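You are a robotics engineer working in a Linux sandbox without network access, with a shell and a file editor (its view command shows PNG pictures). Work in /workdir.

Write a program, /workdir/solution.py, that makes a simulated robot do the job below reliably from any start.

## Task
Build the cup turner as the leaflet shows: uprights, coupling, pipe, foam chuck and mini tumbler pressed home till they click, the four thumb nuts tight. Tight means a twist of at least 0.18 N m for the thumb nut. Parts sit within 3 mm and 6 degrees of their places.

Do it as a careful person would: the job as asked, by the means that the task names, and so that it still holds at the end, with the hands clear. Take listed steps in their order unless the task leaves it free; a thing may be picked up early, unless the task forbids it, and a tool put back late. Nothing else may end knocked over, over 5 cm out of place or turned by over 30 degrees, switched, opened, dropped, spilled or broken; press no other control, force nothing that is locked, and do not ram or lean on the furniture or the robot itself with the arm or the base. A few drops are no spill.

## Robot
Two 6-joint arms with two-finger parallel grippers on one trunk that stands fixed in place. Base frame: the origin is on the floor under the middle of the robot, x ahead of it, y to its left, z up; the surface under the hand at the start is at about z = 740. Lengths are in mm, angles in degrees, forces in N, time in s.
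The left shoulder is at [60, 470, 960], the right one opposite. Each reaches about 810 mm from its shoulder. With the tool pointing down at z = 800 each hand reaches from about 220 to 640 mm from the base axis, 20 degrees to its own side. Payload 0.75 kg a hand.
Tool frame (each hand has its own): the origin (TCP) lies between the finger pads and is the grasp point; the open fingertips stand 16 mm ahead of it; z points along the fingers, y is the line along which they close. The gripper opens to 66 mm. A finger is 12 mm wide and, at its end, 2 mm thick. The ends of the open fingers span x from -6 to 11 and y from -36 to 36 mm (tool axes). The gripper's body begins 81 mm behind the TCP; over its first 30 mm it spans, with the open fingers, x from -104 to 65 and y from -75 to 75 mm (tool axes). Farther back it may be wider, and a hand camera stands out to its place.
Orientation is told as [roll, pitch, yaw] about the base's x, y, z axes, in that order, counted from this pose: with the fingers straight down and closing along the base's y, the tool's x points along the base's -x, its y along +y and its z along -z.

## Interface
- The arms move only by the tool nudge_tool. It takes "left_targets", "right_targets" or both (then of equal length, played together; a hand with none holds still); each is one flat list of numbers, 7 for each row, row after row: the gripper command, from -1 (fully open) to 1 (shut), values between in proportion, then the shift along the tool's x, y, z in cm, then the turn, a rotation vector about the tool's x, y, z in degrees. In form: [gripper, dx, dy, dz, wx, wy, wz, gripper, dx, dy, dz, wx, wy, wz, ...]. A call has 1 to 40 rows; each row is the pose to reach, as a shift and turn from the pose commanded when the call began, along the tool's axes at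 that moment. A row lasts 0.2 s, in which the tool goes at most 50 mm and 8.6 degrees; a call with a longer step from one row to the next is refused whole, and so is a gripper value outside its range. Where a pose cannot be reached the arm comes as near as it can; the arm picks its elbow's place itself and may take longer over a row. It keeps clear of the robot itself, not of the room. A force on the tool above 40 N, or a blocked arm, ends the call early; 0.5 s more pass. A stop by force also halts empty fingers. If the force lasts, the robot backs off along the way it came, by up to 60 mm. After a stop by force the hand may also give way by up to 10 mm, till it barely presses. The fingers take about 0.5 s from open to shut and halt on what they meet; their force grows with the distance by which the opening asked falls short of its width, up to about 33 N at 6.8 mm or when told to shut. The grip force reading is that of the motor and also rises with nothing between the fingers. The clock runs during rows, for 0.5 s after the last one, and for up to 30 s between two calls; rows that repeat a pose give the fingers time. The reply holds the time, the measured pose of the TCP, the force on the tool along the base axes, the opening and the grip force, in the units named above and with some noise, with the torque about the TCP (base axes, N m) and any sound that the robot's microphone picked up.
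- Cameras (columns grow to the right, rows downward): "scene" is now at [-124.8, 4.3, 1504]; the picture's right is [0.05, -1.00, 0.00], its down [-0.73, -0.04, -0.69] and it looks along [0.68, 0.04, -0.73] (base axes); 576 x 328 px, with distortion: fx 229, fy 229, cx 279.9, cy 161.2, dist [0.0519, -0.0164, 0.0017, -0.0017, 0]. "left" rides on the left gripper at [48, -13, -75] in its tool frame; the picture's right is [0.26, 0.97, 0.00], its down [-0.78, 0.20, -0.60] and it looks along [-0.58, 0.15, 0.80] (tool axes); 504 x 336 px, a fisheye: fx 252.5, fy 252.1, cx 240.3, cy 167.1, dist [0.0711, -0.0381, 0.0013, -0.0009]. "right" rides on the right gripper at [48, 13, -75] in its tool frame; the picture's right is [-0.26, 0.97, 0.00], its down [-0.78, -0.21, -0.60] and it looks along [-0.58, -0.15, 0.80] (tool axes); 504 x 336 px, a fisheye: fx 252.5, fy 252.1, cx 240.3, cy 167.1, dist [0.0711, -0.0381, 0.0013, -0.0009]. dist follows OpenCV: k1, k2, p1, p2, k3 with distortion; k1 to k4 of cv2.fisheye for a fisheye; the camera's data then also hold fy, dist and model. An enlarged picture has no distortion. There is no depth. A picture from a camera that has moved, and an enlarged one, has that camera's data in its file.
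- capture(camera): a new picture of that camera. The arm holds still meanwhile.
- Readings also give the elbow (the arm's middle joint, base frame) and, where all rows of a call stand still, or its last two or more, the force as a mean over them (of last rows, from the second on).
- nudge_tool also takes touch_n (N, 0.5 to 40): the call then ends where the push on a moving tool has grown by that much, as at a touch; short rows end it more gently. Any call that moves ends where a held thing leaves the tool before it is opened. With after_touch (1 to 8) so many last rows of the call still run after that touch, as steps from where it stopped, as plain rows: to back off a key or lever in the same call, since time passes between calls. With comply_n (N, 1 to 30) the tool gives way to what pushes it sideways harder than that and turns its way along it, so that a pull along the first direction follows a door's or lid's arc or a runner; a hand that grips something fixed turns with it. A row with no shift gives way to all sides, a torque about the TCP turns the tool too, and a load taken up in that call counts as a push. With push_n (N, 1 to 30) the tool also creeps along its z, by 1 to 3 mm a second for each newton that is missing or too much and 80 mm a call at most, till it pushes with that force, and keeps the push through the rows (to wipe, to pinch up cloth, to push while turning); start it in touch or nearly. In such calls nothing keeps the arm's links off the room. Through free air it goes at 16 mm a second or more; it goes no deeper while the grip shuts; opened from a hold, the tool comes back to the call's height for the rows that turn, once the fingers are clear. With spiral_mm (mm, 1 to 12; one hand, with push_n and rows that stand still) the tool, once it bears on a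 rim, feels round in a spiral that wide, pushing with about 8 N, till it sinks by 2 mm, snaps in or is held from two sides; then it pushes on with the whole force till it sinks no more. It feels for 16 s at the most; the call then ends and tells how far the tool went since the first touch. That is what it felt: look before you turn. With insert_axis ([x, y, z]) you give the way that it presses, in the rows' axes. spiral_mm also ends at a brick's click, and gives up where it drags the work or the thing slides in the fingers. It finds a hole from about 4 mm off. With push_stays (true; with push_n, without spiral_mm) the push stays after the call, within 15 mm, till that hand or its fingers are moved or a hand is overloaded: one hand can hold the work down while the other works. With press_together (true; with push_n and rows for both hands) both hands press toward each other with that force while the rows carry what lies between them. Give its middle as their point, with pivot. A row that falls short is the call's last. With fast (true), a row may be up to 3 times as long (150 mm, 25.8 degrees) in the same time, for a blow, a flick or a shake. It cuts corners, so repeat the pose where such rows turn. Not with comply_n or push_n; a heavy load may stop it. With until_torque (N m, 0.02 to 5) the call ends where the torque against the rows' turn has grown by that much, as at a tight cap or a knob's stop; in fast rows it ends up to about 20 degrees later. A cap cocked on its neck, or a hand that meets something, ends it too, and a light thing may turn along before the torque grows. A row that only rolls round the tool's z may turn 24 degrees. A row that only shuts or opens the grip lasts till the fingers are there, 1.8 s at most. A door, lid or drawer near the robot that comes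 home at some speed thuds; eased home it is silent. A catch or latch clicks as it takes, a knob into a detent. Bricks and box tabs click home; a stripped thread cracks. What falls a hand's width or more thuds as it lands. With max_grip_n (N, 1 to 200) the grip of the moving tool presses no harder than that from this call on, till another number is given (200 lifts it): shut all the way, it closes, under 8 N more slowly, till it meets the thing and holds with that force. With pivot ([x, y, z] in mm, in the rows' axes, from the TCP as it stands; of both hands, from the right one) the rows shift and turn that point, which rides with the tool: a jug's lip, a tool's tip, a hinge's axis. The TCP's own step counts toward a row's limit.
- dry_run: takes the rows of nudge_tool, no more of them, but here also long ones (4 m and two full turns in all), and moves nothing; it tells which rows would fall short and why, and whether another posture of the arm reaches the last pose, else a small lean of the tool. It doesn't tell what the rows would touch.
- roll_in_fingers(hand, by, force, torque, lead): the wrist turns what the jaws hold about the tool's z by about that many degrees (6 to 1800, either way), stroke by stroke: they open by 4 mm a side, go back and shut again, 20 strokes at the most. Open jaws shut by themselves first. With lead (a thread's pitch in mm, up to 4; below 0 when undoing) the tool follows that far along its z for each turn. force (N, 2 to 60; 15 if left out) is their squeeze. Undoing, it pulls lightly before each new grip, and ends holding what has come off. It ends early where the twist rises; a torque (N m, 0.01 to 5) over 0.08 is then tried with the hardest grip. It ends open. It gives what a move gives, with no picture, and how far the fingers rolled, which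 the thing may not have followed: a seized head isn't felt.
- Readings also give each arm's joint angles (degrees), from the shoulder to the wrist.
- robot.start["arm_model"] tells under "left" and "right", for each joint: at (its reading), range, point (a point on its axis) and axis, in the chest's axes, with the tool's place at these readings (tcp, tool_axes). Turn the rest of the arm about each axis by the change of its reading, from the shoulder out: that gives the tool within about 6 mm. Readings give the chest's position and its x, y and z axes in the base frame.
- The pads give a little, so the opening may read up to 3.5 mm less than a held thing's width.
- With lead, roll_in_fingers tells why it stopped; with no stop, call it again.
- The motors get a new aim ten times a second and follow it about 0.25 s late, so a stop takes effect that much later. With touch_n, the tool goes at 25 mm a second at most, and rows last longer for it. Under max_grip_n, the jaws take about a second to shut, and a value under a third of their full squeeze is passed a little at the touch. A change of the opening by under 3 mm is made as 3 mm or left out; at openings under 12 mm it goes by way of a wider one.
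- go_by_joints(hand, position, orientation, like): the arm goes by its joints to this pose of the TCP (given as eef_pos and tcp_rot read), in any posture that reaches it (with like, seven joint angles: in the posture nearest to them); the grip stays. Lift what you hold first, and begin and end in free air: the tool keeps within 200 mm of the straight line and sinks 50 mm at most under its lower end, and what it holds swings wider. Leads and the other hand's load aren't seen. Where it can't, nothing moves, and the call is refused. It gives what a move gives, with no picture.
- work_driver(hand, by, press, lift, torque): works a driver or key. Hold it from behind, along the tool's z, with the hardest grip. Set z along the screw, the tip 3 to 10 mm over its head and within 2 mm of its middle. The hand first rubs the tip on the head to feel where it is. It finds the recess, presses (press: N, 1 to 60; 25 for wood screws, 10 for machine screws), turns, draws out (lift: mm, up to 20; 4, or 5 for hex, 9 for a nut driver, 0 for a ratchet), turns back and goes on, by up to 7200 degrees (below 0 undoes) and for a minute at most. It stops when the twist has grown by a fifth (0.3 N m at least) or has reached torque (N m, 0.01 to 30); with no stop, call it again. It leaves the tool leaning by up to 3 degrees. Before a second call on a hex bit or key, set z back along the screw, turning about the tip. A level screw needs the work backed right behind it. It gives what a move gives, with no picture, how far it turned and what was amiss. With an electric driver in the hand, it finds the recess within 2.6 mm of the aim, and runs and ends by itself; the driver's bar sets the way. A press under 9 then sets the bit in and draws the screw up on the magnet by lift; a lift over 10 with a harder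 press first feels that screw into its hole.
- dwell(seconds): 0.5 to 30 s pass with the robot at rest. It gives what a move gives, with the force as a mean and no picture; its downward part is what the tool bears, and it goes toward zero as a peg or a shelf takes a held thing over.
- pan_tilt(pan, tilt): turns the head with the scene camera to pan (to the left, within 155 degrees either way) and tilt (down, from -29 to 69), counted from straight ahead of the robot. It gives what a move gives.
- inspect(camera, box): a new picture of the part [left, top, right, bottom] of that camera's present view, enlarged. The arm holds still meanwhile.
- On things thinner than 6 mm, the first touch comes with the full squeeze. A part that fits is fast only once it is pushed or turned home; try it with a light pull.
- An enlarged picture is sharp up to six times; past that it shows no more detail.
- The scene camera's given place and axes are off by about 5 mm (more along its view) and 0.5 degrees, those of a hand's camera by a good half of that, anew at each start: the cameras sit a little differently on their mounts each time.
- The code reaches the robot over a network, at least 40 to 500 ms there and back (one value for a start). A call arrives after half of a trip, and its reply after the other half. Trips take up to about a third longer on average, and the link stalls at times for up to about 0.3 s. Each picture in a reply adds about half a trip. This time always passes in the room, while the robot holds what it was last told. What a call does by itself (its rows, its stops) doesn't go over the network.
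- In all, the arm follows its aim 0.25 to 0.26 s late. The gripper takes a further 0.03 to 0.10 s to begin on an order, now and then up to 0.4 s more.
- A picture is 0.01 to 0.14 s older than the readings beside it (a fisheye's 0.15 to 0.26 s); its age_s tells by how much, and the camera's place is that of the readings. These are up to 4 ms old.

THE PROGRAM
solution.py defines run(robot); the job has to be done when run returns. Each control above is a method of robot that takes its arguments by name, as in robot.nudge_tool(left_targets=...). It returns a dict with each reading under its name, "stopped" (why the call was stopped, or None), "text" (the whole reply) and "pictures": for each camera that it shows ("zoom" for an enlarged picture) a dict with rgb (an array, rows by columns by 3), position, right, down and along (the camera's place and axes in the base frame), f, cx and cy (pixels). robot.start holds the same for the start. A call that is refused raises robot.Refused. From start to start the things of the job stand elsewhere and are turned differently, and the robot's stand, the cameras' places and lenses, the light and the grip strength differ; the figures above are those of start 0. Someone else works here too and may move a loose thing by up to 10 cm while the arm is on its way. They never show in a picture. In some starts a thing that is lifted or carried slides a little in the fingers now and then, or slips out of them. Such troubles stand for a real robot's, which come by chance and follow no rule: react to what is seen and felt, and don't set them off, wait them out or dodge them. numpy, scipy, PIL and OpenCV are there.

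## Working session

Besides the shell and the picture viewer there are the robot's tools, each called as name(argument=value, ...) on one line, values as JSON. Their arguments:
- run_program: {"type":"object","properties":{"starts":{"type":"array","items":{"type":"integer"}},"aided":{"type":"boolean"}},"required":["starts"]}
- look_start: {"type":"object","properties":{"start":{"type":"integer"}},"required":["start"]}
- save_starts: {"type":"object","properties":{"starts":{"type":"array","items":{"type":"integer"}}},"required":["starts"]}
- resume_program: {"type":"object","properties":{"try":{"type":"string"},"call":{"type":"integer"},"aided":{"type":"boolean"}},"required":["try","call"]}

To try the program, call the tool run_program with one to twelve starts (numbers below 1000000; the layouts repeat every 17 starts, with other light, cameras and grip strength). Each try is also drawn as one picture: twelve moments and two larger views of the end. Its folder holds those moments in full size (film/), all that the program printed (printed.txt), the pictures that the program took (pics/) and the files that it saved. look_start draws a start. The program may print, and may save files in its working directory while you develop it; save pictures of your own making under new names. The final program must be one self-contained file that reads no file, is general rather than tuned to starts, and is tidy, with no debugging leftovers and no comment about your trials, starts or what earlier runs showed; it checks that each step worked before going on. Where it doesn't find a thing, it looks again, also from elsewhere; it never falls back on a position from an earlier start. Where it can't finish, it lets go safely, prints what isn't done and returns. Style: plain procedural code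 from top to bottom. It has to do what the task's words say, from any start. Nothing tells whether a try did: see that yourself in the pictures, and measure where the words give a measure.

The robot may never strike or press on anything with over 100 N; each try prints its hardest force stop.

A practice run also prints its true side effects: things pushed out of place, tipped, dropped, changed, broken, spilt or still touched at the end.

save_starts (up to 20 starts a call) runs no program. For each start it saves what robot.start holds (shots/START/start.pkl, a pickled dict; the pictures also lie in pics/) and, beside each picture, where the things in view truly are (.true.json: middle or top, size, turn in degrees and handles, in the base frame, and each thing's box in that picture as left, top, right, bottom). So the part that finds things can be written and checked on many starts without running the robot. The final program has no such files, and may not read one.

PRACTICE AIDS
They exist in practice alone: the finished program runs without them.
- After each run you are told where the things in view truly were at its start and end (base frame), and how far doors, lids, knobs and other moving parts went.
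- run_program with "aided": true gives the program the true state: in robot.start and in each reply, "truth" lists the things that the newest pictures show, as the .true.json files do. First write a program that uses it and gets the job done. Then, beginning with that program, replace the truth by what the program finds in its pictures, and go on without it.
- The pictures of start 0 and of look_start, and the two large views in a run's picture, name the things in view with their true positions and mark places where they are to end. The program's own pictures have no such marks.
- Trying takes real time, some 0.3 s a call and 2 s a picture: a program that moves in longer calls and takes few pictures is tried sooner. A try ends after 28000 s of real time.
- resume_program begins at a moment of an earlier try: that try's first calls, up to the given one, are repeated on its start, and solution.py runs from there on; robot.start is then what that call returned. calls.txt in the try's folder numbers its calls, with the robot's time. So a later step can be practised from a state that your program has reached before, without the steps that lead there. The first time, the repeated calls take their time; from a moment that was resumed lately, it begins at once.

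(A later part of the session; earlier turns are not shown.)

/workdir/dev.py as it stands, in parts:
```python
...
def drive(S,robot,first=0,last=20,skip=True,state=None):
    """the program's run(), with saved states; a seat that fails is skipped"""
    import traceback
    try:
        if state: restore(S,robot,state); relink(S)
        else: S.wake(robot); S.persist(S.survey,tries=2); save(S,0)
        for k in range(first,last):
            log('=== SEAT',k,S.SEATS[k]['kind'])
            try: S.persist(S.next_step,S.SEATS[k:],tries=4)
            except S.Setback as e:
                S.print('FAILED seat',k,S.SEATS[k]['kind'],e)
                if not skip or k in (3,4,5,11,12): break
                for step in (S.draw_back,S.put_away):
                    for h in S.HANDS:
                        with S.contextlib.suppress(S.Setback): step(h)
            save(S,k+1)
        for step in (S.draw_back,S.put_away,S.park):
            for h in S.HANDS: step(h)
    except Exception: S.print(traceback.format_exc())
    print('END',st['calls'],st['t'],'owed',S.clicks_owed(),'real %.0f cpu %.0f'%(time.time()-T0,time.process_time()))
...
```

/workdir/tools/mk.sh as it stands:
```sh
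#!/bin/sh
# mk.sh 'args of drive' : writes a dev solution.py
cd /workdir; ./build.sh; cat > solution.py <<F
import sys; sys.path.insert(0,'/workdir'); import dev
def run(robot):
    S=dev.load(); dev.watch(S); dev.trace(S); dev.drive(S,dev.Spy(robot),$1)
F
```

```bash
cd /workdir; cat src/l_fit.py
```

```text
# ---------------------------------------------------------------- fitting parts

AXIS_Z = BASE_TOP + AXIS_HEIGHT
DOWNWARD, ENDWISE = -Z, -X
HOLDING_DOWN, TIGHT = 20.0, 0.33
BRACING_SPOTS = {"left": [(MOTOR_X, 0, AXIS_Z + 36), (-151, 52, BASE_TOP), (-151, -52, BASE_TOP)],
                 "right": [(x, s * 52, BASE_TOP) for x in (90, 120, 146) for s in SIDES]}


def seat_pose(seat):
    return the("base")["pose"] @ seat["place"]


def seat_way(seat):
    return the("base")["pose"][:3, :3] @ seat["way"]


def seated(thing, seat):
    """Of the poses in which a thing sits in its seat, the one nearest to its own."""
    options = seat_pose(seat) @ symmetries(seat["kind"])
    best = options[norm(to_vector(options @ inverse(thing["pose"]))[:, 3:]).argmin()]
    if SYMMETRY.get(seat["kind"], 1) > 2:
        return pose(aligning(thing["pose"][:3, 2], best[:3, 2])[:3, :3] @ thing["pose"][:3, :3], best[:3, 3])
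    return best


def way_out_of(seat):
    return -(seat["depth"] + 2.5 - seat["short"]) * seat_way(seat) + 14 * Z


def entered(thing, seat):
    """Whether a thing is past the mouth of its seat."""
    miss, way = step_between(thing["pose"], seated(thing, seat), np.zeros(3)), seat_way(seat)
    return -8 < miss[:3] @ way < seat["depth"] - 1 and norm(np.cross(miss[:3], way)) < 4 and norm(miss[3:]) < 10


def clicks_owed():
    """How many of the push fits on the base have not clicked, or have popped out since."""
    return sum(part["seat"]["click"] for part in mounted()) - world["clicks"] + world["pops"]


def look_at_seat(hand, seat):
    """Tells how the held thing stands to its seat, and whether it was seen. For long things the scene camera helps."""
    points = np.r_[held_outline(hand), around(seat_pose(seat)[:3, 3] - seat["depth"] * seat_way(seat), 50)]
    views = [snap(hand, points)]
    put(the("base"), fit_base(views[0]))
    if MODELS[seat["kind"]]["radius"] > 50:
        view = snap("scene", np.r_[points, outline_of(MODELS["base"], the("base")["pose"], 0)])
        views.append(dict(view, camera=the("base")["pose"] @ inverse(fit_base(view)) @ view["camera"]))
    return fit_held(hand, views)


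def back_out(hand, seat, goal):
    """Draws the held thing clear of its seat. A nut is turned back first, in case its thread has caught."""
    if seat["kind"] == "thumb nut":
        roll(hand, -min(50, arms[hand]["read"][5] + 162), 0)
    glide(hand, shift(-(seat["depth"] + 6 + seat["beside"]) * seat_way(seat)) @ goal, 40)


def line_up(hand, seat):
    """Brings the held thing to the mouth of its seat; gives the tool's pose at the seat and the tool's point that leads."""
    thing = arms[hand]["held"]
    inside, taken = entered(thing, seat), thing["in hand"]
    for attempt in range(4):
        check_hold(hand)
        if not look_at_seat(hand, seat) and not inside and "doubted" not in thing:
            thing.update(doubted=True, grip=dict(thing["grip"], firm=False))
            raise Setback(f"the {thing['kind']} is not seen in the fingers")
        way, askew = seat_way(seat), turn(the("base")["pose"][:3, 1], -seat["lean"], seat_pose(seat)[:3, 3])
        goal = askew @ seated(thing, seat) @ inverse(thing["in hand"])
        mouth, lead = shift(-(seat["depth"] + 2.5) * way) @ goal, apply(inverse(goal), seat_pose(seat)[:3, 3])
        miss = step_between(tool_pose(hand), mouth, lead)
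        if has_slid(thing, taken) and np.isinf(tool_costs(hand, goal[None], [present_grip(thing)], way_out_of(seat), standing_things())[0]):
            raise Setback(f"the {thing['kind']} has slid in the fingers")
        if inside or norm(np.cross(miss[:3], way)) < 1.5 * seat["play"] and abs(miss[:3] @ way) < 3 and norm(miss[3:]) < 2:
            break
        if seat["beside"] and miss[:3] @ way > 2.5:
            if attempt:
                back_out(hand, seat, goal)
            glide(hand, shift(seat["beside"] * the("base")["pose"][:3, 0]) @ mouth, 40)
        elif norm(miss[:2]) > 5 or norm(miss[3:]) > 5:
            glide(hand, shift(8 * Z) @ mouth, 60)
        settle(hand, mouth, lead, way, seat["play"], 1.8)
    return goal, lead


def push_through(hand, path, lead, force, helper):
    """Goes through rows of joint angles while the leading point pushes with a force. A helping hand pushes back."""
    aims = aims_for(hand, path)[0] + strain(hand, lead, force)
    aims = {hand: np.vstack([aims, aims[-1]])}
    if helper and force.any():
        aims[helper] = [arms[helper]["braced aim"] + strain(helper, TIP, -0.65 * force)]
    send(aims)


def work_in(hand, seat, goal, lead, helper):
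    """Goes along the seat's way in short steps till the part is down or clicks. Where it is held up, it pushes harder,
    and at the mouth it feels round. Gives the distance left."""
    way, force, stuck, held = seat_way(seat), 0, False, arms[hand]["held"]
    end, most = (-8, 28) if seat["click"] else (seat["short"], 8)
    left = step_between(tool_pose(hand), goal, lead)[:3] @ way
    while left > end and force <= most and -arms[hand]["force"] @ way < 33 and clicks_owed() > -bool(held):
        stride = 2.5 if stuck else 10 if 13 < left < seat["depth"] - 5 and force <= 4 else 5
        target = shift(-max(left - stride, min(end - 3, left - 2)) * way) @ goal
        push_through(hand, paced(hand, straight_line(hand, tool_pose(hand), target), 30), lead, force * way, helper)
        before, left = left, step_between(tool_pose(hand), goal, lead)[:3] @ way
        stuck = before - left < 0.3 * stride
        force += 4 * stuck
        if stuck and held and left > max(seat["depth"] - 5, end) and force <= 16:
            ring = np.c_[arc((0, 0), min(1 + force / 4, 4), 0, 396, 12), np.zeros(12)] @ aligning(Z, way)[:3, :3].T
            push_through(hand, joints_for(hand, shift(np.r_[ring, [0 * way]] + (1 - left) * way) @ goal), lead, force * way, helper)
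            left = step_between(tool_pose(hand), goal, lead)[:3] @ way
        if helper and norm(tool_pose(helper)[:3, 3] - arms[helper]["braced at"]) > 9:
            break
    send({hand: [resting_aim(hand, joints(hand))] * 2 for hand in (hand, helper or hand)})
    return left


def regrip(hand, height):
    """Opens the fingers, turns them back by whole flats of the nut and grips it anew at a height.
    The hand then bears down on it, so that the base does not turn along."""
    stay(hand, relaxed=True)
    roll(hand, -60 * ((arms[hand]["read"][5] + 165) // 60), 41)
    for _ in range(3):
        rise = height - tool_pose(hand)[2, 3]
        if abs(rise) > 2.5:
            glide(hand, shift(rise * Z) @ tool_pose(hand), 30)
    arms[hand]["grip"] = 1.0
    send({hand: [arms[hand]["aim"]] * 3 + [push_aim(hand, TIP, -8 * Z)]})


def tighten(hand):
    """Turns the nut on in short steps for as long as it resists; tells whether the wrist came to bear enough twist."""
    for step in range(7):
        roll(hand, np.clip(100 * (TIGHT + arms[hand]["twist"]), 4, 10), 0, 4)
        twist = -arms[hand]["twist"]
        if twist > TIGHT or step > 2 and twist < 0.12:
            break
    stay(hand, relaxed=True)
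    if 0.12 <= twist < 0.85 * TIGHT:
        raise Setback("the thumb nut resists, but does not get tight")
    return twist > 0.12


def screw_on(hand, height):
    """Runs the gripped nut down in strokes of the wrist. Where it resists, it is gripped anew and tightened."""
    arm = arms[hand]
    down = roll(hand, min(20, 160 - arm["read"][5]), 0, 6, until_torque=0.1)
    for _ in range(16):
        if arm["opening"] < 20:
            raise Setback("the fingers have lost the thumb nut")
        if down or arm["read"][5] > 100:
            regrip(hand, height)
        if down and tighten(hand):
            return
        down = roll(hand, 150 - arm["read"][5], 0, until_torque=0.1)
    raise Setback("the thumb nut does not get tight")


def poise(hand, spots, way, beside):
    """Brings shut fingers before one of some spots of the build, the first if it can, clear of the other arm in some postures.
    Gives the tool's pose with its tip on the spot."""
    tools = shift(apply(the("base")["pose"], spots))[:, None] @ leaning_tools() @ shift(-TIP)
    costs = (np.minimum(np.arange(len(spots)), 1)[:, None] + (angle_between(tools[..., :3, 2], -Z) / 30) ** 2 + 4 * np.abs(tools[..., 2, 1])).ravel()
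    tools = tools.reshape(-1, 4, 4)
    q = joints_for(hand, shift(-7 * way) @ tools)
    k = np.flatnonzero(np.minimum(joint_room(q), joint_room(joints_for(hand, shift(-12 * way) @ tools @ shift(0, 0, -STANDOFF)))) > 4)
    room = np.min([(arm_gaps(hand, q[k], 0, standing_things(), None, 25, posture) / np.r_[LEEWAY, [8] * 7]).min(1, initial=3)
                   for posture in beside], 0) if len(k) else [0]
    if max(room) < 0.9:
        raise OutOfReach(f"the {hand} hand finds no place to press on")
    tool = tools[k[np.argmin(costs[k] + np.abs(q[k] - joints(hand)).max(1) / 200 + 6 / np.maximum(room, 1e-3))]]
    arms[hand]["gripped"] = 0
    set_opening(hand, 1.5)
    travel(hand, shift(-12 * way) @ tool @ shift(0, 0, -STANDOFF))
    glide(hand, shift(-12 * way) @ tool, 60)
    return tool


def hold_down(hand, beside):
    glide(hand, shift(-2 * Z) @ poise(hand, BRACING_SPOTS[hand], -Z, beside), 30, False)
    for share in (0.4, 1):
        send({hand: [push_aim(hand, TIP, -share * HOLDING_DOWN * Z)] * 2})
    arms[hand].update({"braced aim": arms[hand]["aim"], "braced at": tool_pose(hand)[:3, 3]})


def nearer_hand(point):
    return min(HANDS, key=lambda hand: norm((point - SHOULDERS[hand])[:2]))


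def press_home(part):
    """Looks how far a push fit is in, and presses with the fingertips on what stands out farthest over it."""
    seat, fit = part["seat"], look_in_seat(part, part["seat"])
    if fit["score"] > 0.27 and entered(fit, seat):
        attach(part, fit["pose"])
    way, spots = seat_way(seat), []
    for aside in (0 * Y, 31 * Y, -31 * Y) if seat["way"] is DOWNWARD else (0 * Z, 9 * Z):
        line = seat["place"][:3, 3] + aside - np.outer(np.arange(260, 0, -0.5), seat["way"])
        spots.append(line[np.argmax(gaps(apply(the("base")["pose"], line), 0, mounted(), 2, False) < 0)])
    hand = nearer_hand(apply(the("base")["pose"], spots[0]))
    helper = other(hand) if seat["way"] is ENDWISE else None
    make_room(hand)
    tool = poise(hand, spots, way, [joints(other(hand))])
    if helper:
        hold_down(helper, [joints(hand), joints_for(hand, tool)])
    work_in(hand, dict(seat, depth=0), shift(min(seat["depth"] / 3, 12) * way) @ tool, TIP, helper)
    if clicks_owed() <= 0:
        attach(part, seated(part, seat))
    glide(hand, shift(-12 * way) @ tool, 50)
    withdraw(hand)
    if helper:
        withdraw(helper)


def attach(thing, T):
    thing["on base"] = inverse(the("base")["pose"]) @ T
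    put(the("base"), the("base")["pose"])


def fit_part(thing, seat):
    """Brings a thing into its seat and lets go; a nut is screwed tight first."""
    hand, tool = bring(thing, {"pose": shift(-seat["short"] * seat_way(seat)) @ seat_pose(seat), "way out": way_out_of(seat)})
    before = shift(way_out_of(seat)) @ tool
    if not entered(thing, seat):
        travel(hand, before)
    helper = other(hand) if seat["way"] is ENDWISE else None
    if helper:
        hold_down(helper, joints_for(hand, np.array([tool, before])))
    goal, lead = line_up(hand, seat)
    left = work_in(hand, seat, goal, lead, helper)
    check_hold(hand)
    clicked = clicks_owed() < 0
    if not clicked and left > max(seat["short"] + 5, 0.4 * seat["depth"]):
        thing["failed"].append(goal)
        back_out(hand, seat, goal)
        raise Setback(f"the {thing['kind']} did not go in")
    arms[hand]["held"] = None
    thing.update(seat=seat, slack=thing["kind"] == "thumb nut")
    attach(thing, shift(-max(left, 3) * seat_way(seat) * (seat["click"] and not clicked)) @ seated(thing, seat))
    if thing["slack"]:
        screw_on(hand, seat_pose(seat)[2, 3] + 8 + FINGER_TIP)
        thing["slack"] = False
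    let_go(hand)
    if helper:
        withdraw(helper)


def look_in_seat(thing, seat):
    """Fits a thing that was let go in its seat: from where the hand is and, if it isn't seen there, from two more sides."""
    model, way, sights, best = MODELS[thing["kind"]], seat_way(seat), [], dict(NO_FIT, pose=thing["pose"])
    hand = min(HANDS, key=lambda hand: norm(tool_pose(hand)[:3, 3] - middle_of(thing)))
    for again in range(3):
        if again or norm(tool_pose(hand)[:3, 3] - middle_of(thing)) > model["radius"] + 90:
            hand = nearer_hand(middle_of(thing))
            make_room(hand)
            T, q = viewpoints(hand, middle_of(thing), 170 + model["radius"], 25)
            along = (T @ arms[hand]["mount"])[:, :3, 2]
            novelty = np.min([np.minimum(angle_between(along, sight), 40) for sight in [way, *sights]], 0)
            travel(hand, T[np.argmax(novelty - np.abs(q - joints(hand)).max(1) / 10)])
        view = snap(hand, outline_of(model, thing["pose"], 40))
        sights.append(view["camera"][:3, 2])
        put(the("base"), fit_base(view))
        doubt = doubt_of((0.7, 0.7, 2.5), (2, 2, 20 if thing["kind"] == "thumb nut" else 2), aligning(Z, way))
        fit = fit_near([aimed_at(view, thing)], model, seated(thing, seat), doubt)
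        miss = step_between(seated(fit, seat), fit["pose"], model["middle"])
        if fit["score"] > 0.27 and miss[:3] @ way > -2.6 and norm(np.cross(miss[:3], way)) < 2.6 and norm(miss[3:]) < 5:
            return dict(fit, pose=shift(-(miss[:3] @ way) * way) @ fit["pose"], sits=True)
        best = max(best, fit, key=merit)
    return dict(best, sits=False)


def spare(seat):
    """The part for a seat: the one that is there or in a hand already, else the one that has given the least trouble."""
    parts = [thing for thing in world["things"] if thing["kind"] == seat["kind"] and thing.get("seat", seat) is seat]
    return min(parts, key=lambda part: ("seat" not in part, not holder_of(part), part["lost"], len(part["misses"]) + part["cornered"]))


def mount(seat):
    """Fits the part of a seat and checks it. If it is not home, it is left to be taken again."""
    thing = spare(seat)
    for needed in (thing, the("base")):
        if needed["lost"]:
            raise Setback(f"the {needed['kind']} was not found")
    if "on base" not in thing:
        fit_part(thing, seat)
    for part in [thing] * seat["click"] + [part for part in mounted() if part["seat"]["click"] and world["pops"]][:3]:
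        if clicks_owed() > 0:
            press_home(part)
    if seat["click"] and clicks_owed() <= 0:
        attach(thing, seated(thing, seat))
        return
    fit = look_in_seat(thing, seat)
    if fit["sits"] and not seat["click"] and not thing["slack"]:
        attach(thing, fit["pose"])
        return
    del thing["on base"]
    threaded = thing["kind"] == "thumb nut" and entered(fit, seat)
    thing.update({"pose": fit["pose"], "doubt": doubt_of(2, 2), "way out": -(seat["depth"] + 6) * seat_way(seat) * (not threaded)})
    raise Setback(f"the {thing['kind']} is not home") if fit["score"] > 0.27 else missed(thing)
```

```bash
cd /workdir; (timeout 400 python tools/fake.py 13 > /tmp/f13.txt 2>&1 & timeout 400 python tools/fake.py 7 > /tmp/f7.txt 2>&1; wait); tail -n 12 /tmp/f13.txt | cut -c1-200; tail -n 12 /tmp/f7.txt | cut -c1-200
```

```text
13 t 1444 calls 465 pics 116 cpu 110 BASE [462. 118.] | cord peg l[-11, -48] R<0 R>air90 L<air90 L>seat0 | cord peg R<0 R>air90 L<air90 L>seat0 | drip pan R<30 R>seat30 | motor upright L<30 L>stop30 L
7 t 1306 calls 417 pics 108 cpu 62 BASE [412.  22.] | cord peg r[-122, -48] r[-5, -48] R<45 R>seat45 | cord peg R<30 R>seat30 | motor upright L<0 L>stop0 L<45 L>stop45 L<0 L>seat0 | pipe upright L<15 
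```

```bash
cd /workdir; cat src/f_paths.py src/i_grips.py
```

```text
# ---------------------------------------------------------------- keeping clear

def gripper_balls():
    """Balls that fill the gripper: x, y, z, radius, and how far y follows the opening."""
    balls = []
    for back, s, k in itertools.product((1.3, 4, 8, 13, 19, 26, 34, 44, 56, 70), SIDES, (-1, 0, 1)):
        radius = 1.2 + 0.16 * back
        balls.append((FINGER_X + k * (3.7 + 0.2 * back), s * (0.1 + 0.1 * back + radius), FINGER_TIP - back, radius, s / 2))
    balls += [(x, y, -86, 16, 0) for x in (-9, 15) for y in np.linspace(-63, 63, 7)]
    balls += [(x, y, z, 18, 0) for x in (-97, -72, -47) for y in (-11, 11) for z in (-101, -123)]
    balls += [(50, y, -80, 18, 0) for y in (-13, 13)] + [(-8, 0, -115, 38, 0), (0, 0, -160, 40, 0), (0, 0, -200, 42, 0)]
    return np.array(balls)


GRIPPER = gripper_balls()
TRUNK_FRONT, TRUNK_TOP = 168.0, 883.0


def spread_points(points, count):
    """Some of the points, as far apart as can be."""
    chosen, gaps = [], norm(points - points.mean(0)) + 1e3
    for _ in range(count):
        chosen.append(points[gaps.argmax()])
        gaps = np.minimum(gaps, norm(points - chosen[-1]))
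    return np.array(chosen)


SKINS = {kind: spread_points(np.r_[model["points"], model["hull"]], 70) for kind, model in MODELS.items()}


def gripper_points(opening):
    return GRIPPER[:, :3] + np.outer(GRIPPER[:, 4], Y) * opening


def arm_balls(hand, q, opening, held=None):
    """Centres and radii of balls for the gripper, the forearm and what is held, for rows of joint angles."""
    T, elbow, wrist = arm_poses(hand, q)
    load = apply(held["in hand"], SKINS[held["kind"]]) if held else np.zeros((0, 3))
    forearm = wrist[:, None] + np.linspace(0.15, 1, 7)[:, None] * (elbow - wrist)[:, None]
    return (np.concatenate([apply(T, gripper_points(opening)), forearm, apply(T, load)], 1),
            np.r_[GRIPPER[:, 3], np.full(7, 40), np.zeros(len(load))])


def holder_of(thing):
    return next((hand for hand in HANDS if arms[hand]["held"] is thing), None)


def standing_things(*but):
    """The things whose places are known and that no hand holds."""
    left_out = [*but, *(arm["held"] for arm in arms.values())]
    return [thing for thing in world["things"] if thing["pose"] is not None and not any(thing is other for other in left_out)]


def middle_of(thing):
    return apply(thing["pose"], MODELS[thing["kind"]]["middle"])


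def gaps(centres, radii, things, horizon=25, room=True):
    """How far each ball is from the things and, with room, from the table, the wall and the robot's trunk, up to a horizon."""
    radii = np.broadcast_to(radii, centres.shape[:-1])
    x, y, z = np.moveaxis(centres, -1, 0)
    trunk = np.hypot(np.maximum(x - TRUNK_FRONT, 0), np.maximum(z - TRUNK_TOP, 0))
    gap = np.minimum(np.min([z - world["table"], world["wall"] - y, trunk], 0) - radii + 1e3 * (not room), horizon)
    for thing in things:
        model = MODELS[thing["kind"]]
        local = apply(inverse(thing["pose"]), centres)
        near = (np.abs(local - model["middle"]) - (model["high"] - model["middle"])).max(-1) < radii + horizon
        if near.any():
            gap[near] = np.minimum(gap[near], distance(model, local[near]) - radii[near])
    return gap


def other(hand):
    return HANDS[hand == "left"]


def arm_gaps(hand, q, opening, things, held=None, horizon=25, beside=None):
    """The gaps of an arm's balls, for rows of joint angles. beside is the other arm's posture, if not its present one."""
    centres, radii = arm_balls(hand, q, opening, held)
    posture, load = joints(other(hand)) if beside is None else beside, arms[other(hand)]["held"]
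    if load:
        things = things + [dict(load, pose=arm_poses(other(hand), posture)[0] @ load["in hand"])]
    gap = gaps(centres, radii, things, horizon)
    (others,), their_radii = arm_balls(other(hand), posture[None], arms[other(hand)]["opening"])
    for centre, radius in zip(others[their_radii > 6], their_radii[their_radii > 6]):
        if norm(centres[:, 0] - centre).min() < 620:
            gap = np.minimum(gap, norm(centres - centre) - radii - radius)
    return gap


def raised(hand, q, height):
    """Joint angles like q, with the tool at some height at least, and drawn in as far as that needs."""
    T, _, wrist = arm_poses(hand, q)
    lift = max(height - T[2, 3], 0) * Z
    arm = wrist + lift - SHOULDERS[hand]
    surplus = max(norm(arm[:2]) - np.sqrt(max(595 ** 2 - arm[2] ** 2, 0)), 0)
    return np.clip(joints_for(hand, shift(lift - surplus * unit(arm * [1, 1, 0])) @ T), JOINT_LOW, JOINT_HIGH)


def through(corners):
    legs = [np.linspace(a, b, int(np.abs((b - a) * [1, 1, 1, 0.4, 0.4, 0.25]).max() / 1.2) + 2)[1:] for a, b in itertools.pairwise(corners)]
    return np.vstack([corners[0], *legs])


def travel(hand, target, margin=18):
    """Goes to a pose by the shortest of some routes that keeps clear of everything."""
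    arm, here, there = arms[hand], joints(hand), joints_for(hand, target)
    routes = [[here, there]]
    for height in np.arange(min(tool_pose(hand)[2, 3], target[2, 3]) + 35, 1130, 45):
        up, down = raised(hand, here, height), raised(hand, there, height)
        routes += [[here, up, there], [here, down, there], [here, up, down, there]]
    paths = sorted((through(route) for route in routes), key=lambda path: len(paced(hand, path, 230)))
    best = (-np.inf, None)
    for path in paths:
        gap = arm_gaps(hand, path, arm["opening"], standing_things(), arm["held"], margin + 5)
        covered = np.r_[0, np.cumsum(norm(np.diff(arm_poses(hand, path)[0][:, :3, 3], axis=0)))][:, None]
        wanted = np.minimum(gap[0].min() + 0.2 * covered, gap[-1].min() + 0.2 * (covered[-1] - covered))
        best = max(best, ((gap - np.minimum(wanted, margin)).min(), path), key=lambda entry: entry[0])
        if best[0] > -0.5:
            break
    if best[0] < -0.6 * margin:
        raise Setback("no clear way was found")
    follow(hand, best[1], 230)


def park(hand):
    """Draws a hand back to where it hides nothing; with a load it stays low and over the table."""
    x, z = (world["front"] + 60, 980) if arms[hand]["held"] else (220, 1100)
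    target = pose(DOWN, [x, 0.85 * SHOULDERS[hand][1], z])
    if norm(tool_pose(hand)[:3, 3] - target[:3, 3]) > 40:
        travel(hand, target)


def leaning_tools(leans=(0, 15, 30, 45), rolls=range(0, 360, 30)):
    """Orientations of a tool that points down or leans to any side."""
    tilts = [spin([np.cos(a), np.sin(a), 0], lean) for lean in leans for a in np.radians(range(0, 360, 45) if lean else [0])]
    return pose(np.array([tilt @ spin(Z, roll) @ DOWN for tilt in tilts for roll in rolls]))


def viewpoints(hand, point, away, margin=35):
    """Clear tool poses, and their joint angles, from which the hand's camera sees a point above its fingers."""
    eye = arms[hand]["mount"]
    T = shift(point) @ leaning_tools() @ shift(-apply(eye, away * unit(np.array([0, -0.22, 1]))))
    q = joints_for(hand, T)
    keep = joint_room(q) > 4
    T, q = T[keep], q[keep]
    keep = arm_gaps(hand, q, arms[hand]["opening"], standing_things(), arms[hand]["held"], margin + 1).min(1, initial=99) > margin
    return T[keep], q[keep]


# ---------------------------------------------------------------- choosing grips

STANDOFF = 45.0
LEEWAY = 0.6 + 0.25 * GRIPPER[:, 3]


def grips_at(point, closing, width, depth, best, spread=180, firm=True, cost=0.0, pad=FINGER_X):
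    """Grips that close along an axis at a point, with the fingertips some depth past it. They come from the best
    direction or up to spread degrees beside it; only firm ones will do for fitting the part."""
    grips = []
    for angle, side in itertools.product(range(-min(spread, 165), spread + 1, 15), SIDES):
        ahead = spin(closing, angle) @ best
        R = np.c_[np.cross(side * closing, ahead), side * closing, ahead]
        grips.append(dict(tool=pose(R, point - R @ [pad, 0, FINGER_TIP - depth]), width=width, firm=firm, slack=0, cost=cost + abs(angle) / 60))
    return grips


def clamp_grips(half, height, beside):
    return (grips_at((0, 0, height - 5), X, 2 * half, 3, -Z, 60)
            + grips_at((0, beside, height / 2), X, 2 * half, 4, -Z, firm=False)
            + [grip for y in (beside, 42) for grip in grips_at((0, y, height / 2), Z, height, 4, -Y, 135, False)])


def upright_grips(half, groove):
    """Across its thickness or, for when it lies flat, at a corner beside the groove, where it swings upright as it is lifted."""
    corners = [dict(grip, swings=True) for s in SIDES
               for grip in grips_at((s * (half - 3), 24.7 + groove / 2, AXIS_HEIGHT - 3), Y, 50.6 - groove, 3, -unit(s * X + Z), 45, False, 1)]
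    return grips_at((0, 0, 57), X, 2 * half, 3, -Z, 45) + grips_at((0, 28, 39), X, 2 * half, 4, -Y, firm=False) + corners


def rod_grips(radius, places, depth, spread=45, **options):
    """Grips across a round part. Those from which the hand's camera faces its open end are better."""
    return [dict(grip, cost=grip["cost"] + 0.3 * k + 3 * (grip["tool"][2, 0] < 0))
            for k, z in enumerate(places) for grip in grips_at((0, 0, z), Y, 2 * radius, depth, X, spread, **options)]


GRIPS = {
    "base": [grip for x, s, (beside, deep) in itertools.product((PIPE_X, MOTOR_X), SIDES, ((0, 11), (-4, 7), (4, 7)))
             for grip in grips_at((x + beside, s * 47.7, BASE_TOP - deep), Y, 34.6, 0, -Z, 45, cost=abs(x) / 4.5 + abs(beside) / 2)]
            + grips_at((-150.7, 0, BASE_TOP - 10), X, 18.6, 2, -Z, 45, cost=28),
    "cord peg": grips_at((0, 0, 60), Y, 8, 8, -Z, 90) + grips_at((0, 0, 50), Y, 8, 2.5, X, 15, False, 1),
    "drip pan": grips_at((0, 0, 11), Y, 56, 2, -Z, 45) + grips_at((0, 0, 8), Y, 56, 2, Z, 45, False)
                + grips_at((42, 0, 9), Y, 56, 2, -X, 90, False),
    "motor upright": upright_grips(16, 14.1),
    "pipe upright": upright_grips(10, 11.2),
    "motor": grips_at((-14, 0, 11), Z, 22, 5, X, 45) + rod_grips(25, [11], 6, 180, firm=False),
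    "motor clamp": clamp_grips(16, 36, 34),
    "pipe clamp": clamp_grips(10, 22, 24),
    "washer": grips_at((0, 0, 1.5), Y, 16.4, 3.5, -Z, 15) + grips_at((0, 0, 1.5), Y, 16.4, 0.3, -Z, 0, cost=2),
    "thumb nut": grips_at((0, 0, 12), Y, 27, 9, -Z, 0, pad=0) + grips_at((0, 0, 12), Y, 27, 3, -Z, firm=False)
                 + grips_at((0, 0, 12), X, 31, 3, -Z, firm=False, cost=1) + grips_at((0, 0, 2), X, 16, 2.2, Z, 60, False, 1),
    "coupling": rod_grips(9, [12], 5) + rod_grips(7.5, [28], 3.5) + rod_grips(9, [12], 3, 180, firm=False),
    "pipe": rod_grips(13.3, [10], 6) + rod_grips(10.7, [122, 140, 100, 45, 174], 6, firm=False),
    "foam chuck": rod_grips(22, [22], 7) + rod_grips(22, [20], 5, 180, firm=False),
    "tumbler": rod_grips(27, [56, 41], 7) + rod_grips(27, [63, 19], 5, 180, firm=False),
}


# Where along a part two hands can meet to hand it over.
DIVIDES = {"cord peg": (35, 25), "pipe": (92, 66), "thumb nut": (5.6,)}


def symmetries(kind):
    count = SYMMETRY.get(kind, 1)
    turns = turn(Z, np.arange(count) * 360 / count)
    return np.r_[turns, turns @ turn(X, 180, MODELS[kind]["middle"])] if kind in ("cord peg", "washer") else turns


def open_width(grip):
    return min(grip["width"] + 14, 66)


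def fits_part(kind, grip):
    """Whether the open gripper can come to a grip without meeting the part itself."""
    centres = apply(grip["tool"] @ shift(np.outer([0, 10, 20, 35], -Z)), gripper_points(open_width(grip)))
    return (distance(MODELS[kind], centres) - GRIPPER[:, 3] > 0.5 * LEEWAY).all()


GRIPS = {kind: [grip for grip in grips if fits_part(kind, grip)] for kind, grips in GRIPS.items()}


def new_grips(thing):
    """The grips to choose from. Each time that none of them would do, they may come a little closer to all limits."""
    return [dict(grip, slack=min(thing["cornered"], 2)) for grip in GRIPS[thing["kind"]]]


def present_grip(thing):
    """The grip as it has turned out. As it is there already, it may come a little closer to all limits than a new one."""
    return dict(thing["grip"], tool=inverse(thing["in hand"]), slack=2)


def tool_costs(hand, tools, grips, way_out, things, divide=None):
    """How awkward it is for a hand to come to the tool pose of each grip and leave by a way, or the reverse; infinite where it can't.
    Where two hands meet, each keeps to its side of y = divide."""
    openings, slack = np.repeat([(open_width(grip), grip["slack"]) for grip in grips], len(tools) // len(grips), 0).T
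    costs = np.zeros(len(tools)) if divide is not None else (angle_between(tools[:, :3, 2], -Z) / 40) ** 2
    room, leeway = np.full(len(tools), 20.0), np.full(len(tools), 4.0)
    checks = [(0, 0), (STANDOFF, 0), (0, 1), (10, 0), (25, 0), (0, 0.01), (0, 0.25), (0, 0.6)]
    k = np.arange(len(tools))
    for back, out in checks:
        if len(k):
            room[k] = np.minimum(room[k], joint_room(joints_for(hand, shift(out * way_out) @ tools[k] @ shift(0, 0, -back))) + slack[k])
            k = k[room[k] > 0]
    for back, out in checks:
        points = GRIPPER[:, :3] + GRIPPER[:, 4:] * Y * (openings[k, None, None] - 10 * bool(out))
        centres = apply(shift(out * way_out) @ tools[k] @ shift(0, 0, -back), points)
        gap = gaps(centres, GRIPPER[:, 3], things, 20)
        if divide is not None:
            gap = np.minimum(gap, np.sign(SHOULDERS[hand][1]) * (centres[..., 1] - divide) - GRIPPER[:, 3])
        leeway[k] = np.minimum(leeway[k], ((gap + slack[k, None]) / LEEWAY).min(1, initial=4))
        k = k[leeway[k] > 0.9]
    costs[k] += 4 / leeway[k] - 1 + 12 / (room[k] + 3)
    return np.where(np.isin(np.arange(len(tools)), k), costs, np.inf)


def grip_costs(hand, thing, grips, place):
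    """For each grip, the least cost of it with the thing at a place, and the tool's pose for that. Poses that have failed are shunned."""
    tools = place["pose"] @ symmetries(thing["kind"]) @ np.array([grip["tool"] for grip in grips])[:, None]
    flat = tools.reshape(-1, 4, 4)
    costs = tool_costs(hand, flat, grips, place["way out"], standing_things(thing), place.get("divide"))
    for failed in thing["failed"]:
        costs += 6 * (norm(to_vector(inverse(failed) @ flat)) < 25)
    costs = (costs + np.abs(joints_for(hand, flat) - joints(hand)).max(1) / 300).reshape(tools.shape[:2])
    return costs.min(1) + [grip["cost"] / 2 for grip in grips], tools[np.arange(len(grips)), costs.argmin(1)]


def free_spots(thing):
    """Level places on the table or the base with room for a thing: for both hands, for each, and some more of each sort."""
    base, size = the("base"), np.sort(MODELS[thing["kind"]]["high"] - MODELS[thing["kind"]]["low"])[-1] / 2
    grid = np.array(list(itertools.product(np.arange(world["front"] + size + 20, 700, 12), np.arange(-500, 600, 12), [world["table"]])))
    if size < 20:
        grid = np.r_[grid, apply(base["pose"], list(itertools.product(range(-100, 150, 8), (-53, 53), [BASE_TOP])))]
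    things = standing_things(thing)
    ring = np.c_[arc((0, 0), size + 2, 0, 330, 12), np.full(12, 7.5)]
    grid = grid[gaps(grid[:, None] + np.r_[ring, ring * [0.5, 0.5, 1]], 0, things, 10).min(1) > 3]
    heights = np.array([30, 60, 100, 140.0])
    room = gaps(grid[:, None] + heights[:, None] * Z, 0.5 * heights + 5, things, 20).min(1)
    reaches = np.array([norm((grid - SHOULDERS[hand])[:, :2]) for hand in HANDS]).T
    spots = []
    for limits in ((550, 570), (430, 2000), (2000, 430), (540, 660), (680, 540)) * 3 * bool(len(grid)):
        crowding = np.sum([norm(grid - spot) < 30 for spot in spots], 0)
        spots.append(grid[np.argmin(np.maximum(reaches - limits, 0).max(1) - np.minimum(0.5 * room, 4 * room) + 1e3 * crowding + 0.02 * reaches.sum(1))])
    return spots


def stopovers(thing):
    """Places where a thing can change grips, in lots of rising effort: in the air between the hands, or set down."""
    kind, model = thing["kind"], MODELS[thing["kind"]]
    if kind in DIVIDES and (kind != "thumb nut" or thing["pose"][2, 2] < 0.9):
        yield [{"pose": shift(world["front"] + inward, 0, world["table"] + 200) @ turn(X, a) @ shift(0, 0, -z), "way out": 10 * Z,
                "divide": 0, "cost": 3 - inward / 30} for inward in (90, 40, -10) for a in (90, -90) for z in DIVIDES[kind]]
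    spots = free_spots(thing)
    safe = [spot for spot in spots if spot[2] < world["table"] + 1 and spot[0] > world["front"] + 60]
    for rests, some in ((RESTS[kind][:1], spots[:5]), (RESTS[kind][:1], spots[5:]), (RESTS[kind][1:3], safe[:3])):
        lot = []
        for spot, R in itertools.product(some, rest_orientations(kind, 30, rests)):
            low = apply(R, model["hull"] - model["middle"])[:, 2].min() - 3 * (kind == "washer")
            lot.append(dict(pose=shift(spot - low * Z) @ R @ shift(-model["middle"]), cost=1, **{"way out": 25 * Z}))
        yield lot


def lying_place(thing):
    return thing.get("stopover") or {"pose": thing["pose"], "way out": thing.get("way out", 25 * Z)}


def easiest_grip(thing):
    """The hand, the grip and the tool's pose with which a thing is best taken where it lies, or None."""
    grips = new_grips(thing)
    costs, tools = zip(*[grip_costs(hand, thing, grips, lying_place(thing)) for hand in HANDS])
    h, g = np.unravel_index(np.argmin(costs), np.shape(costs))
    return (HANDS[h], grips[g], tools[h][g]) if np.isfinite(costs[h][g]) else None


def plan(thing, seat):
    """The next leg of the best way to bring a thing to its seat: a hand, its grip, and the place and tool pose
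    at which that hand takes the thing or, if it holds it already, to which it brings it."""
    holder = holder_of(thing)
    grips = new_grips(thing) + ([present_grip(thing)] if holder else [])
    unfit = np.where([grip["firm"] for grip in grips], 0, np.inf)
    here, places, costs, tools = lying_place(thing), [], [], []
    for lot in itertools.chain([[here, seat]], stopovers(thing)):
        for place in lot:
            options = [grip_costs(hand, thing, grips, place) for hand in HANDS]
            places.append(place), costs.append([option[0] for option in options]), tools.append([option[1] for option in options])
        reach = np.array(costs)
        bring = np.full(reach.shape, np.inf)
        bring[1] = reach[1] + unfit
        for _ in range(4):
            take = (reach + bring.min(0))[..., :len(GRIPS[thing["kind"]])]
            for k, place in enumerate(places[2:], 2):
                onward = take[k].min(1)
                bring[k] = reach[k] + 6 + place["cost"] + (onward[::-1, None] if "divide" in place else onward.min())
        if holder and "divide" not in here:
            h = HANDS.index(holder)
            k = bring[:, h, -1].argmin()
            if np.isfinite(bring[k, h, -1]):
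                return holder, grips[-1], places[k], tools[k][h][-1]
        else:
            take[0, [hand == holder for hand in HANDS]] = np.inf
            h, g = np.unravel_index(take[0].argmin(), take[0].shape)
            if np.isfinite(take[0, h, g]):
                return HANDS[h], grips[g], here, tools[0][h][g]
    thing["cornered"] += 1
    raise OutOfReach(f"no grip on the {thing['kind']} leads to its place")
```

```bash
cd /workdir; sed -i 's/S.SEATS\[k:\],tries=4/S.SEATS[k:],tries=7/; s/S.persist(S.survey,tries=2)/S.persist(S.survey,tries=4)/' dev.py; tools/mk.sh 'last=20'; cat solution.py
```

```text
import sys; sys.path.insert(0,'/workdir'); import dev
def run(robot):
    S=dev.load(); dev.watch(S); dev.trace(S); dev.drive(S,dev.Spy(robot),last=20)
```

run_program(starts=[81,77,75,82], aided=true)

```text
start 81: the program ran to its end; ended at 1672 s after 788 calls; force stops 0; side effects: none; picture: runs/049_start81/film.png
truly, at the start (base frame, mm): turner base middle [591.0, 186.0, 753.0], turned 148.0 degrees; motor clamp middle [576.0, 550.0, 767.0], turned -40.0 degrees; thick washer middle [473.0, 541.0, 760.0], turned 90.0 degrees; thick washer middle [473.0, 487.0, 760.0], turned 90.0 degrees; pipe clamp middle [565.0, 468.0, 760.0], turned -90.0 degrees; thick washer middle [473.0, 433.0, 760.0], turned 90.0 degrees; thick washer middle [473.0, 379.0, 760.0], turned 90.0 degrees; gear motor middle [685.0, 391.0, 777.0], turned 179.0 degrees; drip pan middle [550.0, -158.0, 758.0], turned -89.0 degrees; cord peg middle [551.0, -264.0, 786.0], turned 91.0 degrees; cord peg middle [551.0, -300.0, 786.0], turned 91.0 degrees; motor upright middle [685.0, 540.0, 823.0], turned -90.0 degrees; thumb nut middle [473.0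, -57.0, 748.0], turned 154.0 degrees; thumb nut middle [410.0, -157.0, 748.0], turned 0.0 degrees; pipe upright middle [685.0, 468.0, 816.0], turned -90.0 degrees; thumb nut middle [481.0, -236.0, 762.0], turned 91.0 degrees
truly, at the end (base frame, mm): turner base middle [479.0, 155.0, 753.0], turned -92.0 degrees; motor clamp middle [483.0, 280.0, 859.0], turned -93.0 degrees; thick washer middle [523.0, 278.0, 879.0], turned 115.0 degrees; thick washer middle [444.0, 281.0, 879.0], turned 90.0 degrees; pipe clamp middle [565.0, 468.0, 760.0], turned -90.0 degrees; thick washer middle [473.0, 433.0, 760.0], turned 90.0 degrees; thick washer middle [473.0, 379.0, 760.0], turned 90.0 degrees; gear motor middle [482.0, 269.0, 840.0], turned 173.0 degrees; drip pan middle [475.0, 70.0, 770.0], turned 88.0 degrees; cord peg middle [529.0, 219.0, 781.0], turned -151.0 degrees; cord peg middle [432.0, 223.0, 781.0], turned -166.0 degrees; motor upright middle [483.0, 280.0, 820.0], turned -92.0 degrees; thumb nut middle [523.0, 278.0, 888.0], turned 37.0 degrees; thumb nut middle [410.0, -157.0, 748.0], turned 0.0 degrees; pipe upright middle [479.0, 163.0, 813.0], turned -92.0 degrees; thumb nut middle [487.0, -236.0, 762.0], turned 92.0 degrees
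[462 948s] Setback: the base is not where it was.
[619 1283s] Setback: the pipe was not reached, as something is in the hand's way.
[646 1342s] Setback: the pipe is not where it was.
[672 1401s] Setback: the pipe is not where it was.
[698 1460s] Setback: the pipe is not where it was.
[724 1520s] Setback: the pipe is not where it was.
[750 1580s] Setback: the pipe is not where it was.
[775 1638s] Setback: the pipe is not where it was.
[775 1638s] FAILED seat 12 pipe it failed 7 times
END 788 1672.2 owed 0 real 2327 cpu 388

start 77: the program ran to its end; ended at 2180 s after 1092 calls; force stops 0; side effects: none; picture: runs/049_start77/film.png
truly, at the start (base frame, mm): turner base middle [481.0, 89.0, 753.0], turned -15.0 degrees; motor clamp middle [428.0, 478.0, 764.0], turned -29.0 degrees; thick washer middle [323.0, 441.0, 760.0], turned 90.0 degrees; thick washer middle [323.0, 387.0, 760.0], turned 90.0 degrees; pipe clamp middle [415.0, 368.0, 760.0], turned -90.0 degrees; thick washer middle [323.0, 333.0, 760.0], turned 90.0 degrees; thick washer middle [323.0, 279.0, 760.0], turned 90.0 degrees; gear motor middle [535.0, 291.0, 777.0], turned 179.0 degrees; drip pan middle [424.0, -253.0, 758.0], turned -94.0 degrees; cord peg middle [416.0, -358.0, 786.0], turned 86.0 degrees; cord peg middle [414.0, -394.0, 786.0], turned 86.0 degrees; motor upright middle [535.0, 440.0, 823.0], turned -90.0 degrees; thumb nut middle [317.0, -182.0, 751.0], turned -63.0 degrees; thumb nut middle [313.0, -269.0, 753.0], turned 61.0 degrees; pipe upright middle [535.0, 368.0, 816.0], turned -90.0 degrees; thumb nut middle [303.0, -352.0, 754.0], turned -15.0 degrees
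truly, at the end (base frame, mm): turner base middle [308.0, 38.0, 753.0], turned -91.0 degrees; motor clamp middle [310.0, 162.0, 859.0], turned -90.0 degrees; thick washer middle [349.0, 163.0, 879.0], turned 88.0 degrees; thick washer middle [269.0, 163.0, 879.0], turned 91.0 degrees; pipe clamp middle [309.0, 46.0, 852.0], turned -91.0 degrees; thick washer middle [348.0, 46.0, 865.0], turned 120.0 degrees; thick washer middle [269.0, 47.0, 865.0], turned 91.0 degrees; gear motor middle [310.0, 153.0, 840.0], turned 180.0 degrees; drip pan middle [307.0, -47.0, 770.0], turned -90.0 degrees; cord peg middle [357.0, 104.0, 781.0], turned 164.0 degrees; cord peg middle [261.0, 105.0, 781.0], turned -166.0 degrees; motor upright middle [310.0, 163.0, 820.0], turned -90.0 degrees; thumb nut middle [348.0, 46.0, 874.0], turned 144.0 degrees; thumb nut middle [270.0, 163.0, 888.0], turned 34.0 degrees; pipe upright middle [308.0, 46.0, 813.0], turned -90.0 degrees; thumb nut middle [268.0, 46.0, 874.0], turned 166.0 degrees
[282 491s] Setback: no grip on the thumb nut leads to its place.
[390 736s] Setback: the base is not where it was.
[489 933s] Setback: the base is not where it was.
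[879 1719s] Setback: the base is not where it was.
[916 1802s] Setback: the base is not where it was.
[952 1875s] Setback: the base is not where it was.
[980 1938s] Setback: the base was not found.
[1013 2004s] Setback: the base is not where it was.
[1050 2087s] Setback: the base is not where it was.
[1080 2160s] Setback: the base was not found.
[1080 2160s] FAILED seat 19 tumbler it failed 7 times
END 1092 2180.0 owed 0 real 3513 cpu 635

start 75: the program ran to its end; ended at 1765 s after 913 calls; force stops 0; side effects: none; picture: runs/049_start75/film.png
truly, at the start (base frame, mm): turner base middle [527.0, -2.0, 753.0], turned 63.0 degrees; motor clamp middle [529.0, 363.0, 767.0], turned -95.0 degrees; thick washer middle [423.0, 391.0, 760.0], turned 90.0 degrees; thick washer middle [423.0, 337.0, 760.0], turned 90.0 degrees; pipe clamp middle [515.0, 318.0, 760.0], turned -90.0 degrees; thick washer middle [423.0, 283.0, 760.0], turned 90.0 degrees; thick washer middle [423.0, 229.0, 760.0], turned 90.0 degrees; gear motor middle [635.0, 241.0, 777.0], turned 179.0 degrees; drip pan middle [497.0, -300.0, 758.0], turned -90.0 degrees; cord peg middle [497.0, -406.0, 786.0], turned 90.0 degrees; cord peg middle [497.0, -442.0, 786.0], turned 90.0 degrees; motor upright middle [641.0, 524.0, 756.0], turned -130.0 degrees; thumb nut middle [402.0, -237.0, 757.0], turned -40.0 degrees; thumb nut middle [442.0, -321.0, 759.0], turned -162.0 degrees; pipe upright middle [635.0, 318.0, 816.0], turned -90.0 degrees; thumb nut middle [398.0, -372.0, 757.0], turned 3.0 degrees
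truly, at the end (base frame, mm): turner base middle [408.0, -45.0, 753.0], turned -88.0 degrees; motor clamp middle [405.0, 79.0, 859.0], turned -89.0 degrees; thick washer middle [444.0, 81.0, 879.0], turned 86.0 degrees; thick washer middle [365.0, 78.0, 879.0], turned 92.0 degrees; pipe clamp middle [409.0, -37.0, 852.0], turned -88.0 degrees; thick washer middle [448.0, -35.0, 865.0], turned 32.0 degrees; thick washer middle [368.0, -38.0, 865.0], turned 89.0 degrees; gear motor middle [405.0, 70.0, 840.0], turned -178.0 degrees; drip pan middle [411.0, -129.0, 770.0], turned -90.0 degrees; cord peg middle [454.0, 23.0, 781.0], turned 90.0 degrees; cord peg middle [358.0, 19.0, 781.0], turned 137.0 degrees; motor upright middle [405.0, 80.0, 820.0], turned 92.0 degrees; thumb nut middle [444.0, 81.0, 888.0], turned -19.0 degrees; thumb nut middle [365.0, 78.0, 888.0], turned -82.0 degrees; pipe upright middle [408.0, -37.0, 813.0], turned -88.0 degrees; thumb nut middle [448.0, -36.0, 874.0], turned -17.0 degrees
END 913 1765.2 owed 0 real 2710 cpu 318

start 82: the program ran to its end; ended at 2593 s after 1343 calls; force stops 0; side effects: none; picture: runs/049_start82/film.png
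truly, at the start (base frame, mm): turner base middle [562.0, -108.0, 753.0], turned -90.0 degrees; motor clamp middle [457.0, 385.0, 764.0], turned -141.0 degrees; thick washer middle [373.0, 341.0, 760.0], turned 90.0 degrees; thick washer middle [373.0, 287.0, 760.0], turned 90.0 degrees; pipe clamp middle [318.0, 304.0, 750.0], turned -1.0 degrees; thick washer middle [373.0, 233.0, 760.0], turned 90.0 degrees; thick washer middle [373.0, 179.0, 760.0], turned 90.0 degrees; gear motor middle [585.0, 191.0, 777.0], turned 179.0 degrees; drip pan middle [462.0, -365.0, 758.0], turned -92.0 degrees; cord peg middle [458.0, -471.0, 786.0], turned 88.0 degrees; cord peg middle [457.0, -507.0, 786.0], turned 88.0 degrees; motor upright middle [644.0, 353.0, 823.0], turned 11.0 degrees; thumb nut middle [363.0, -287.0, 749.0], turned -59.0 degrees; thumb nut middle [392.0, -385.0, 762.0], turned 88.0 degrees; pipe upright middle [585.0, 268.0, 816.0], turned -90.0 degrees; thumb nut middle [372.0, -443.0, 758.0], turned -134.0 degrees
truly, at the end (base frame, mm): turner base middle [349.0, -56.0, 753.0], turned -88.0 degrees; motor clamp middle [346.0, 68.0, 859.0], turned 92.0 degrees; thick washer middle [386.0, 70.0, 879.0], turned 106.0 degrees; thick washer middle [306.0, 67.0, 879.0], turned 88.0 degrees; pipe clamp middle [318.0, 304.0, 750.0], turned -1.0 degrees; thick washer middle [388.0, -47.0, 843.0], turned 48.0 degrees; thick washer middle [308.0, -49.0, 843.0], turned 84.0 degrees; gear motor middle [345.0, 59.0, 840.0], turned -178.0 degrees; drip pan middle [353.0, -140.0, 770.0], turned -88.0 degrees; cord peg middle [395.0, 11.0, 781.0], turned 116.0 degrees; cord peg middle [299.0, 8.0, 781.0], turned 159.0 degrees; motor upright middle [345.0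, 69.0, 820.0], turned 92.0 degrees; thumb nut middle [309.0, -50.0, 874.0], turned 2.0 degrees; thumb nut middle [305.0, 67.0, 888.0], turned 163.0 degrees; pipe upright middle [349.0, -48.0, 813.0], turned -88.0 degrees; thumb nut middle [389.0, -47.0, 874.0], turned 2.0 degrees
[499 1056s] Setback: the move was stopped: stopped in row 6 (right hand): the held thing left the tool; the commanded pose is now the measured one.
[540 1126s] Setback: no grip on the pipe clamp leads to its place.
[555 1166s] Setback: no grip on the pipe clamp leads to its place.
[609 1266s] Setback: no grip on the pipe clamp leads to its place.
[724 1459s] Setback: the base could not be brought within reach.
[823 1617s] Setback: no grip on the pipe clamp leads to its place.
[939 1804s] Setback: the base could not be brought within reach.
[1032 1952s] Setback: no grip on the pipe clamp leads to its place.
[1032 1952s] FAILED seat 13 pipe clamp it failed 7 times
END 1343 2592.6 owed 0 real 4080 cpu 468
```

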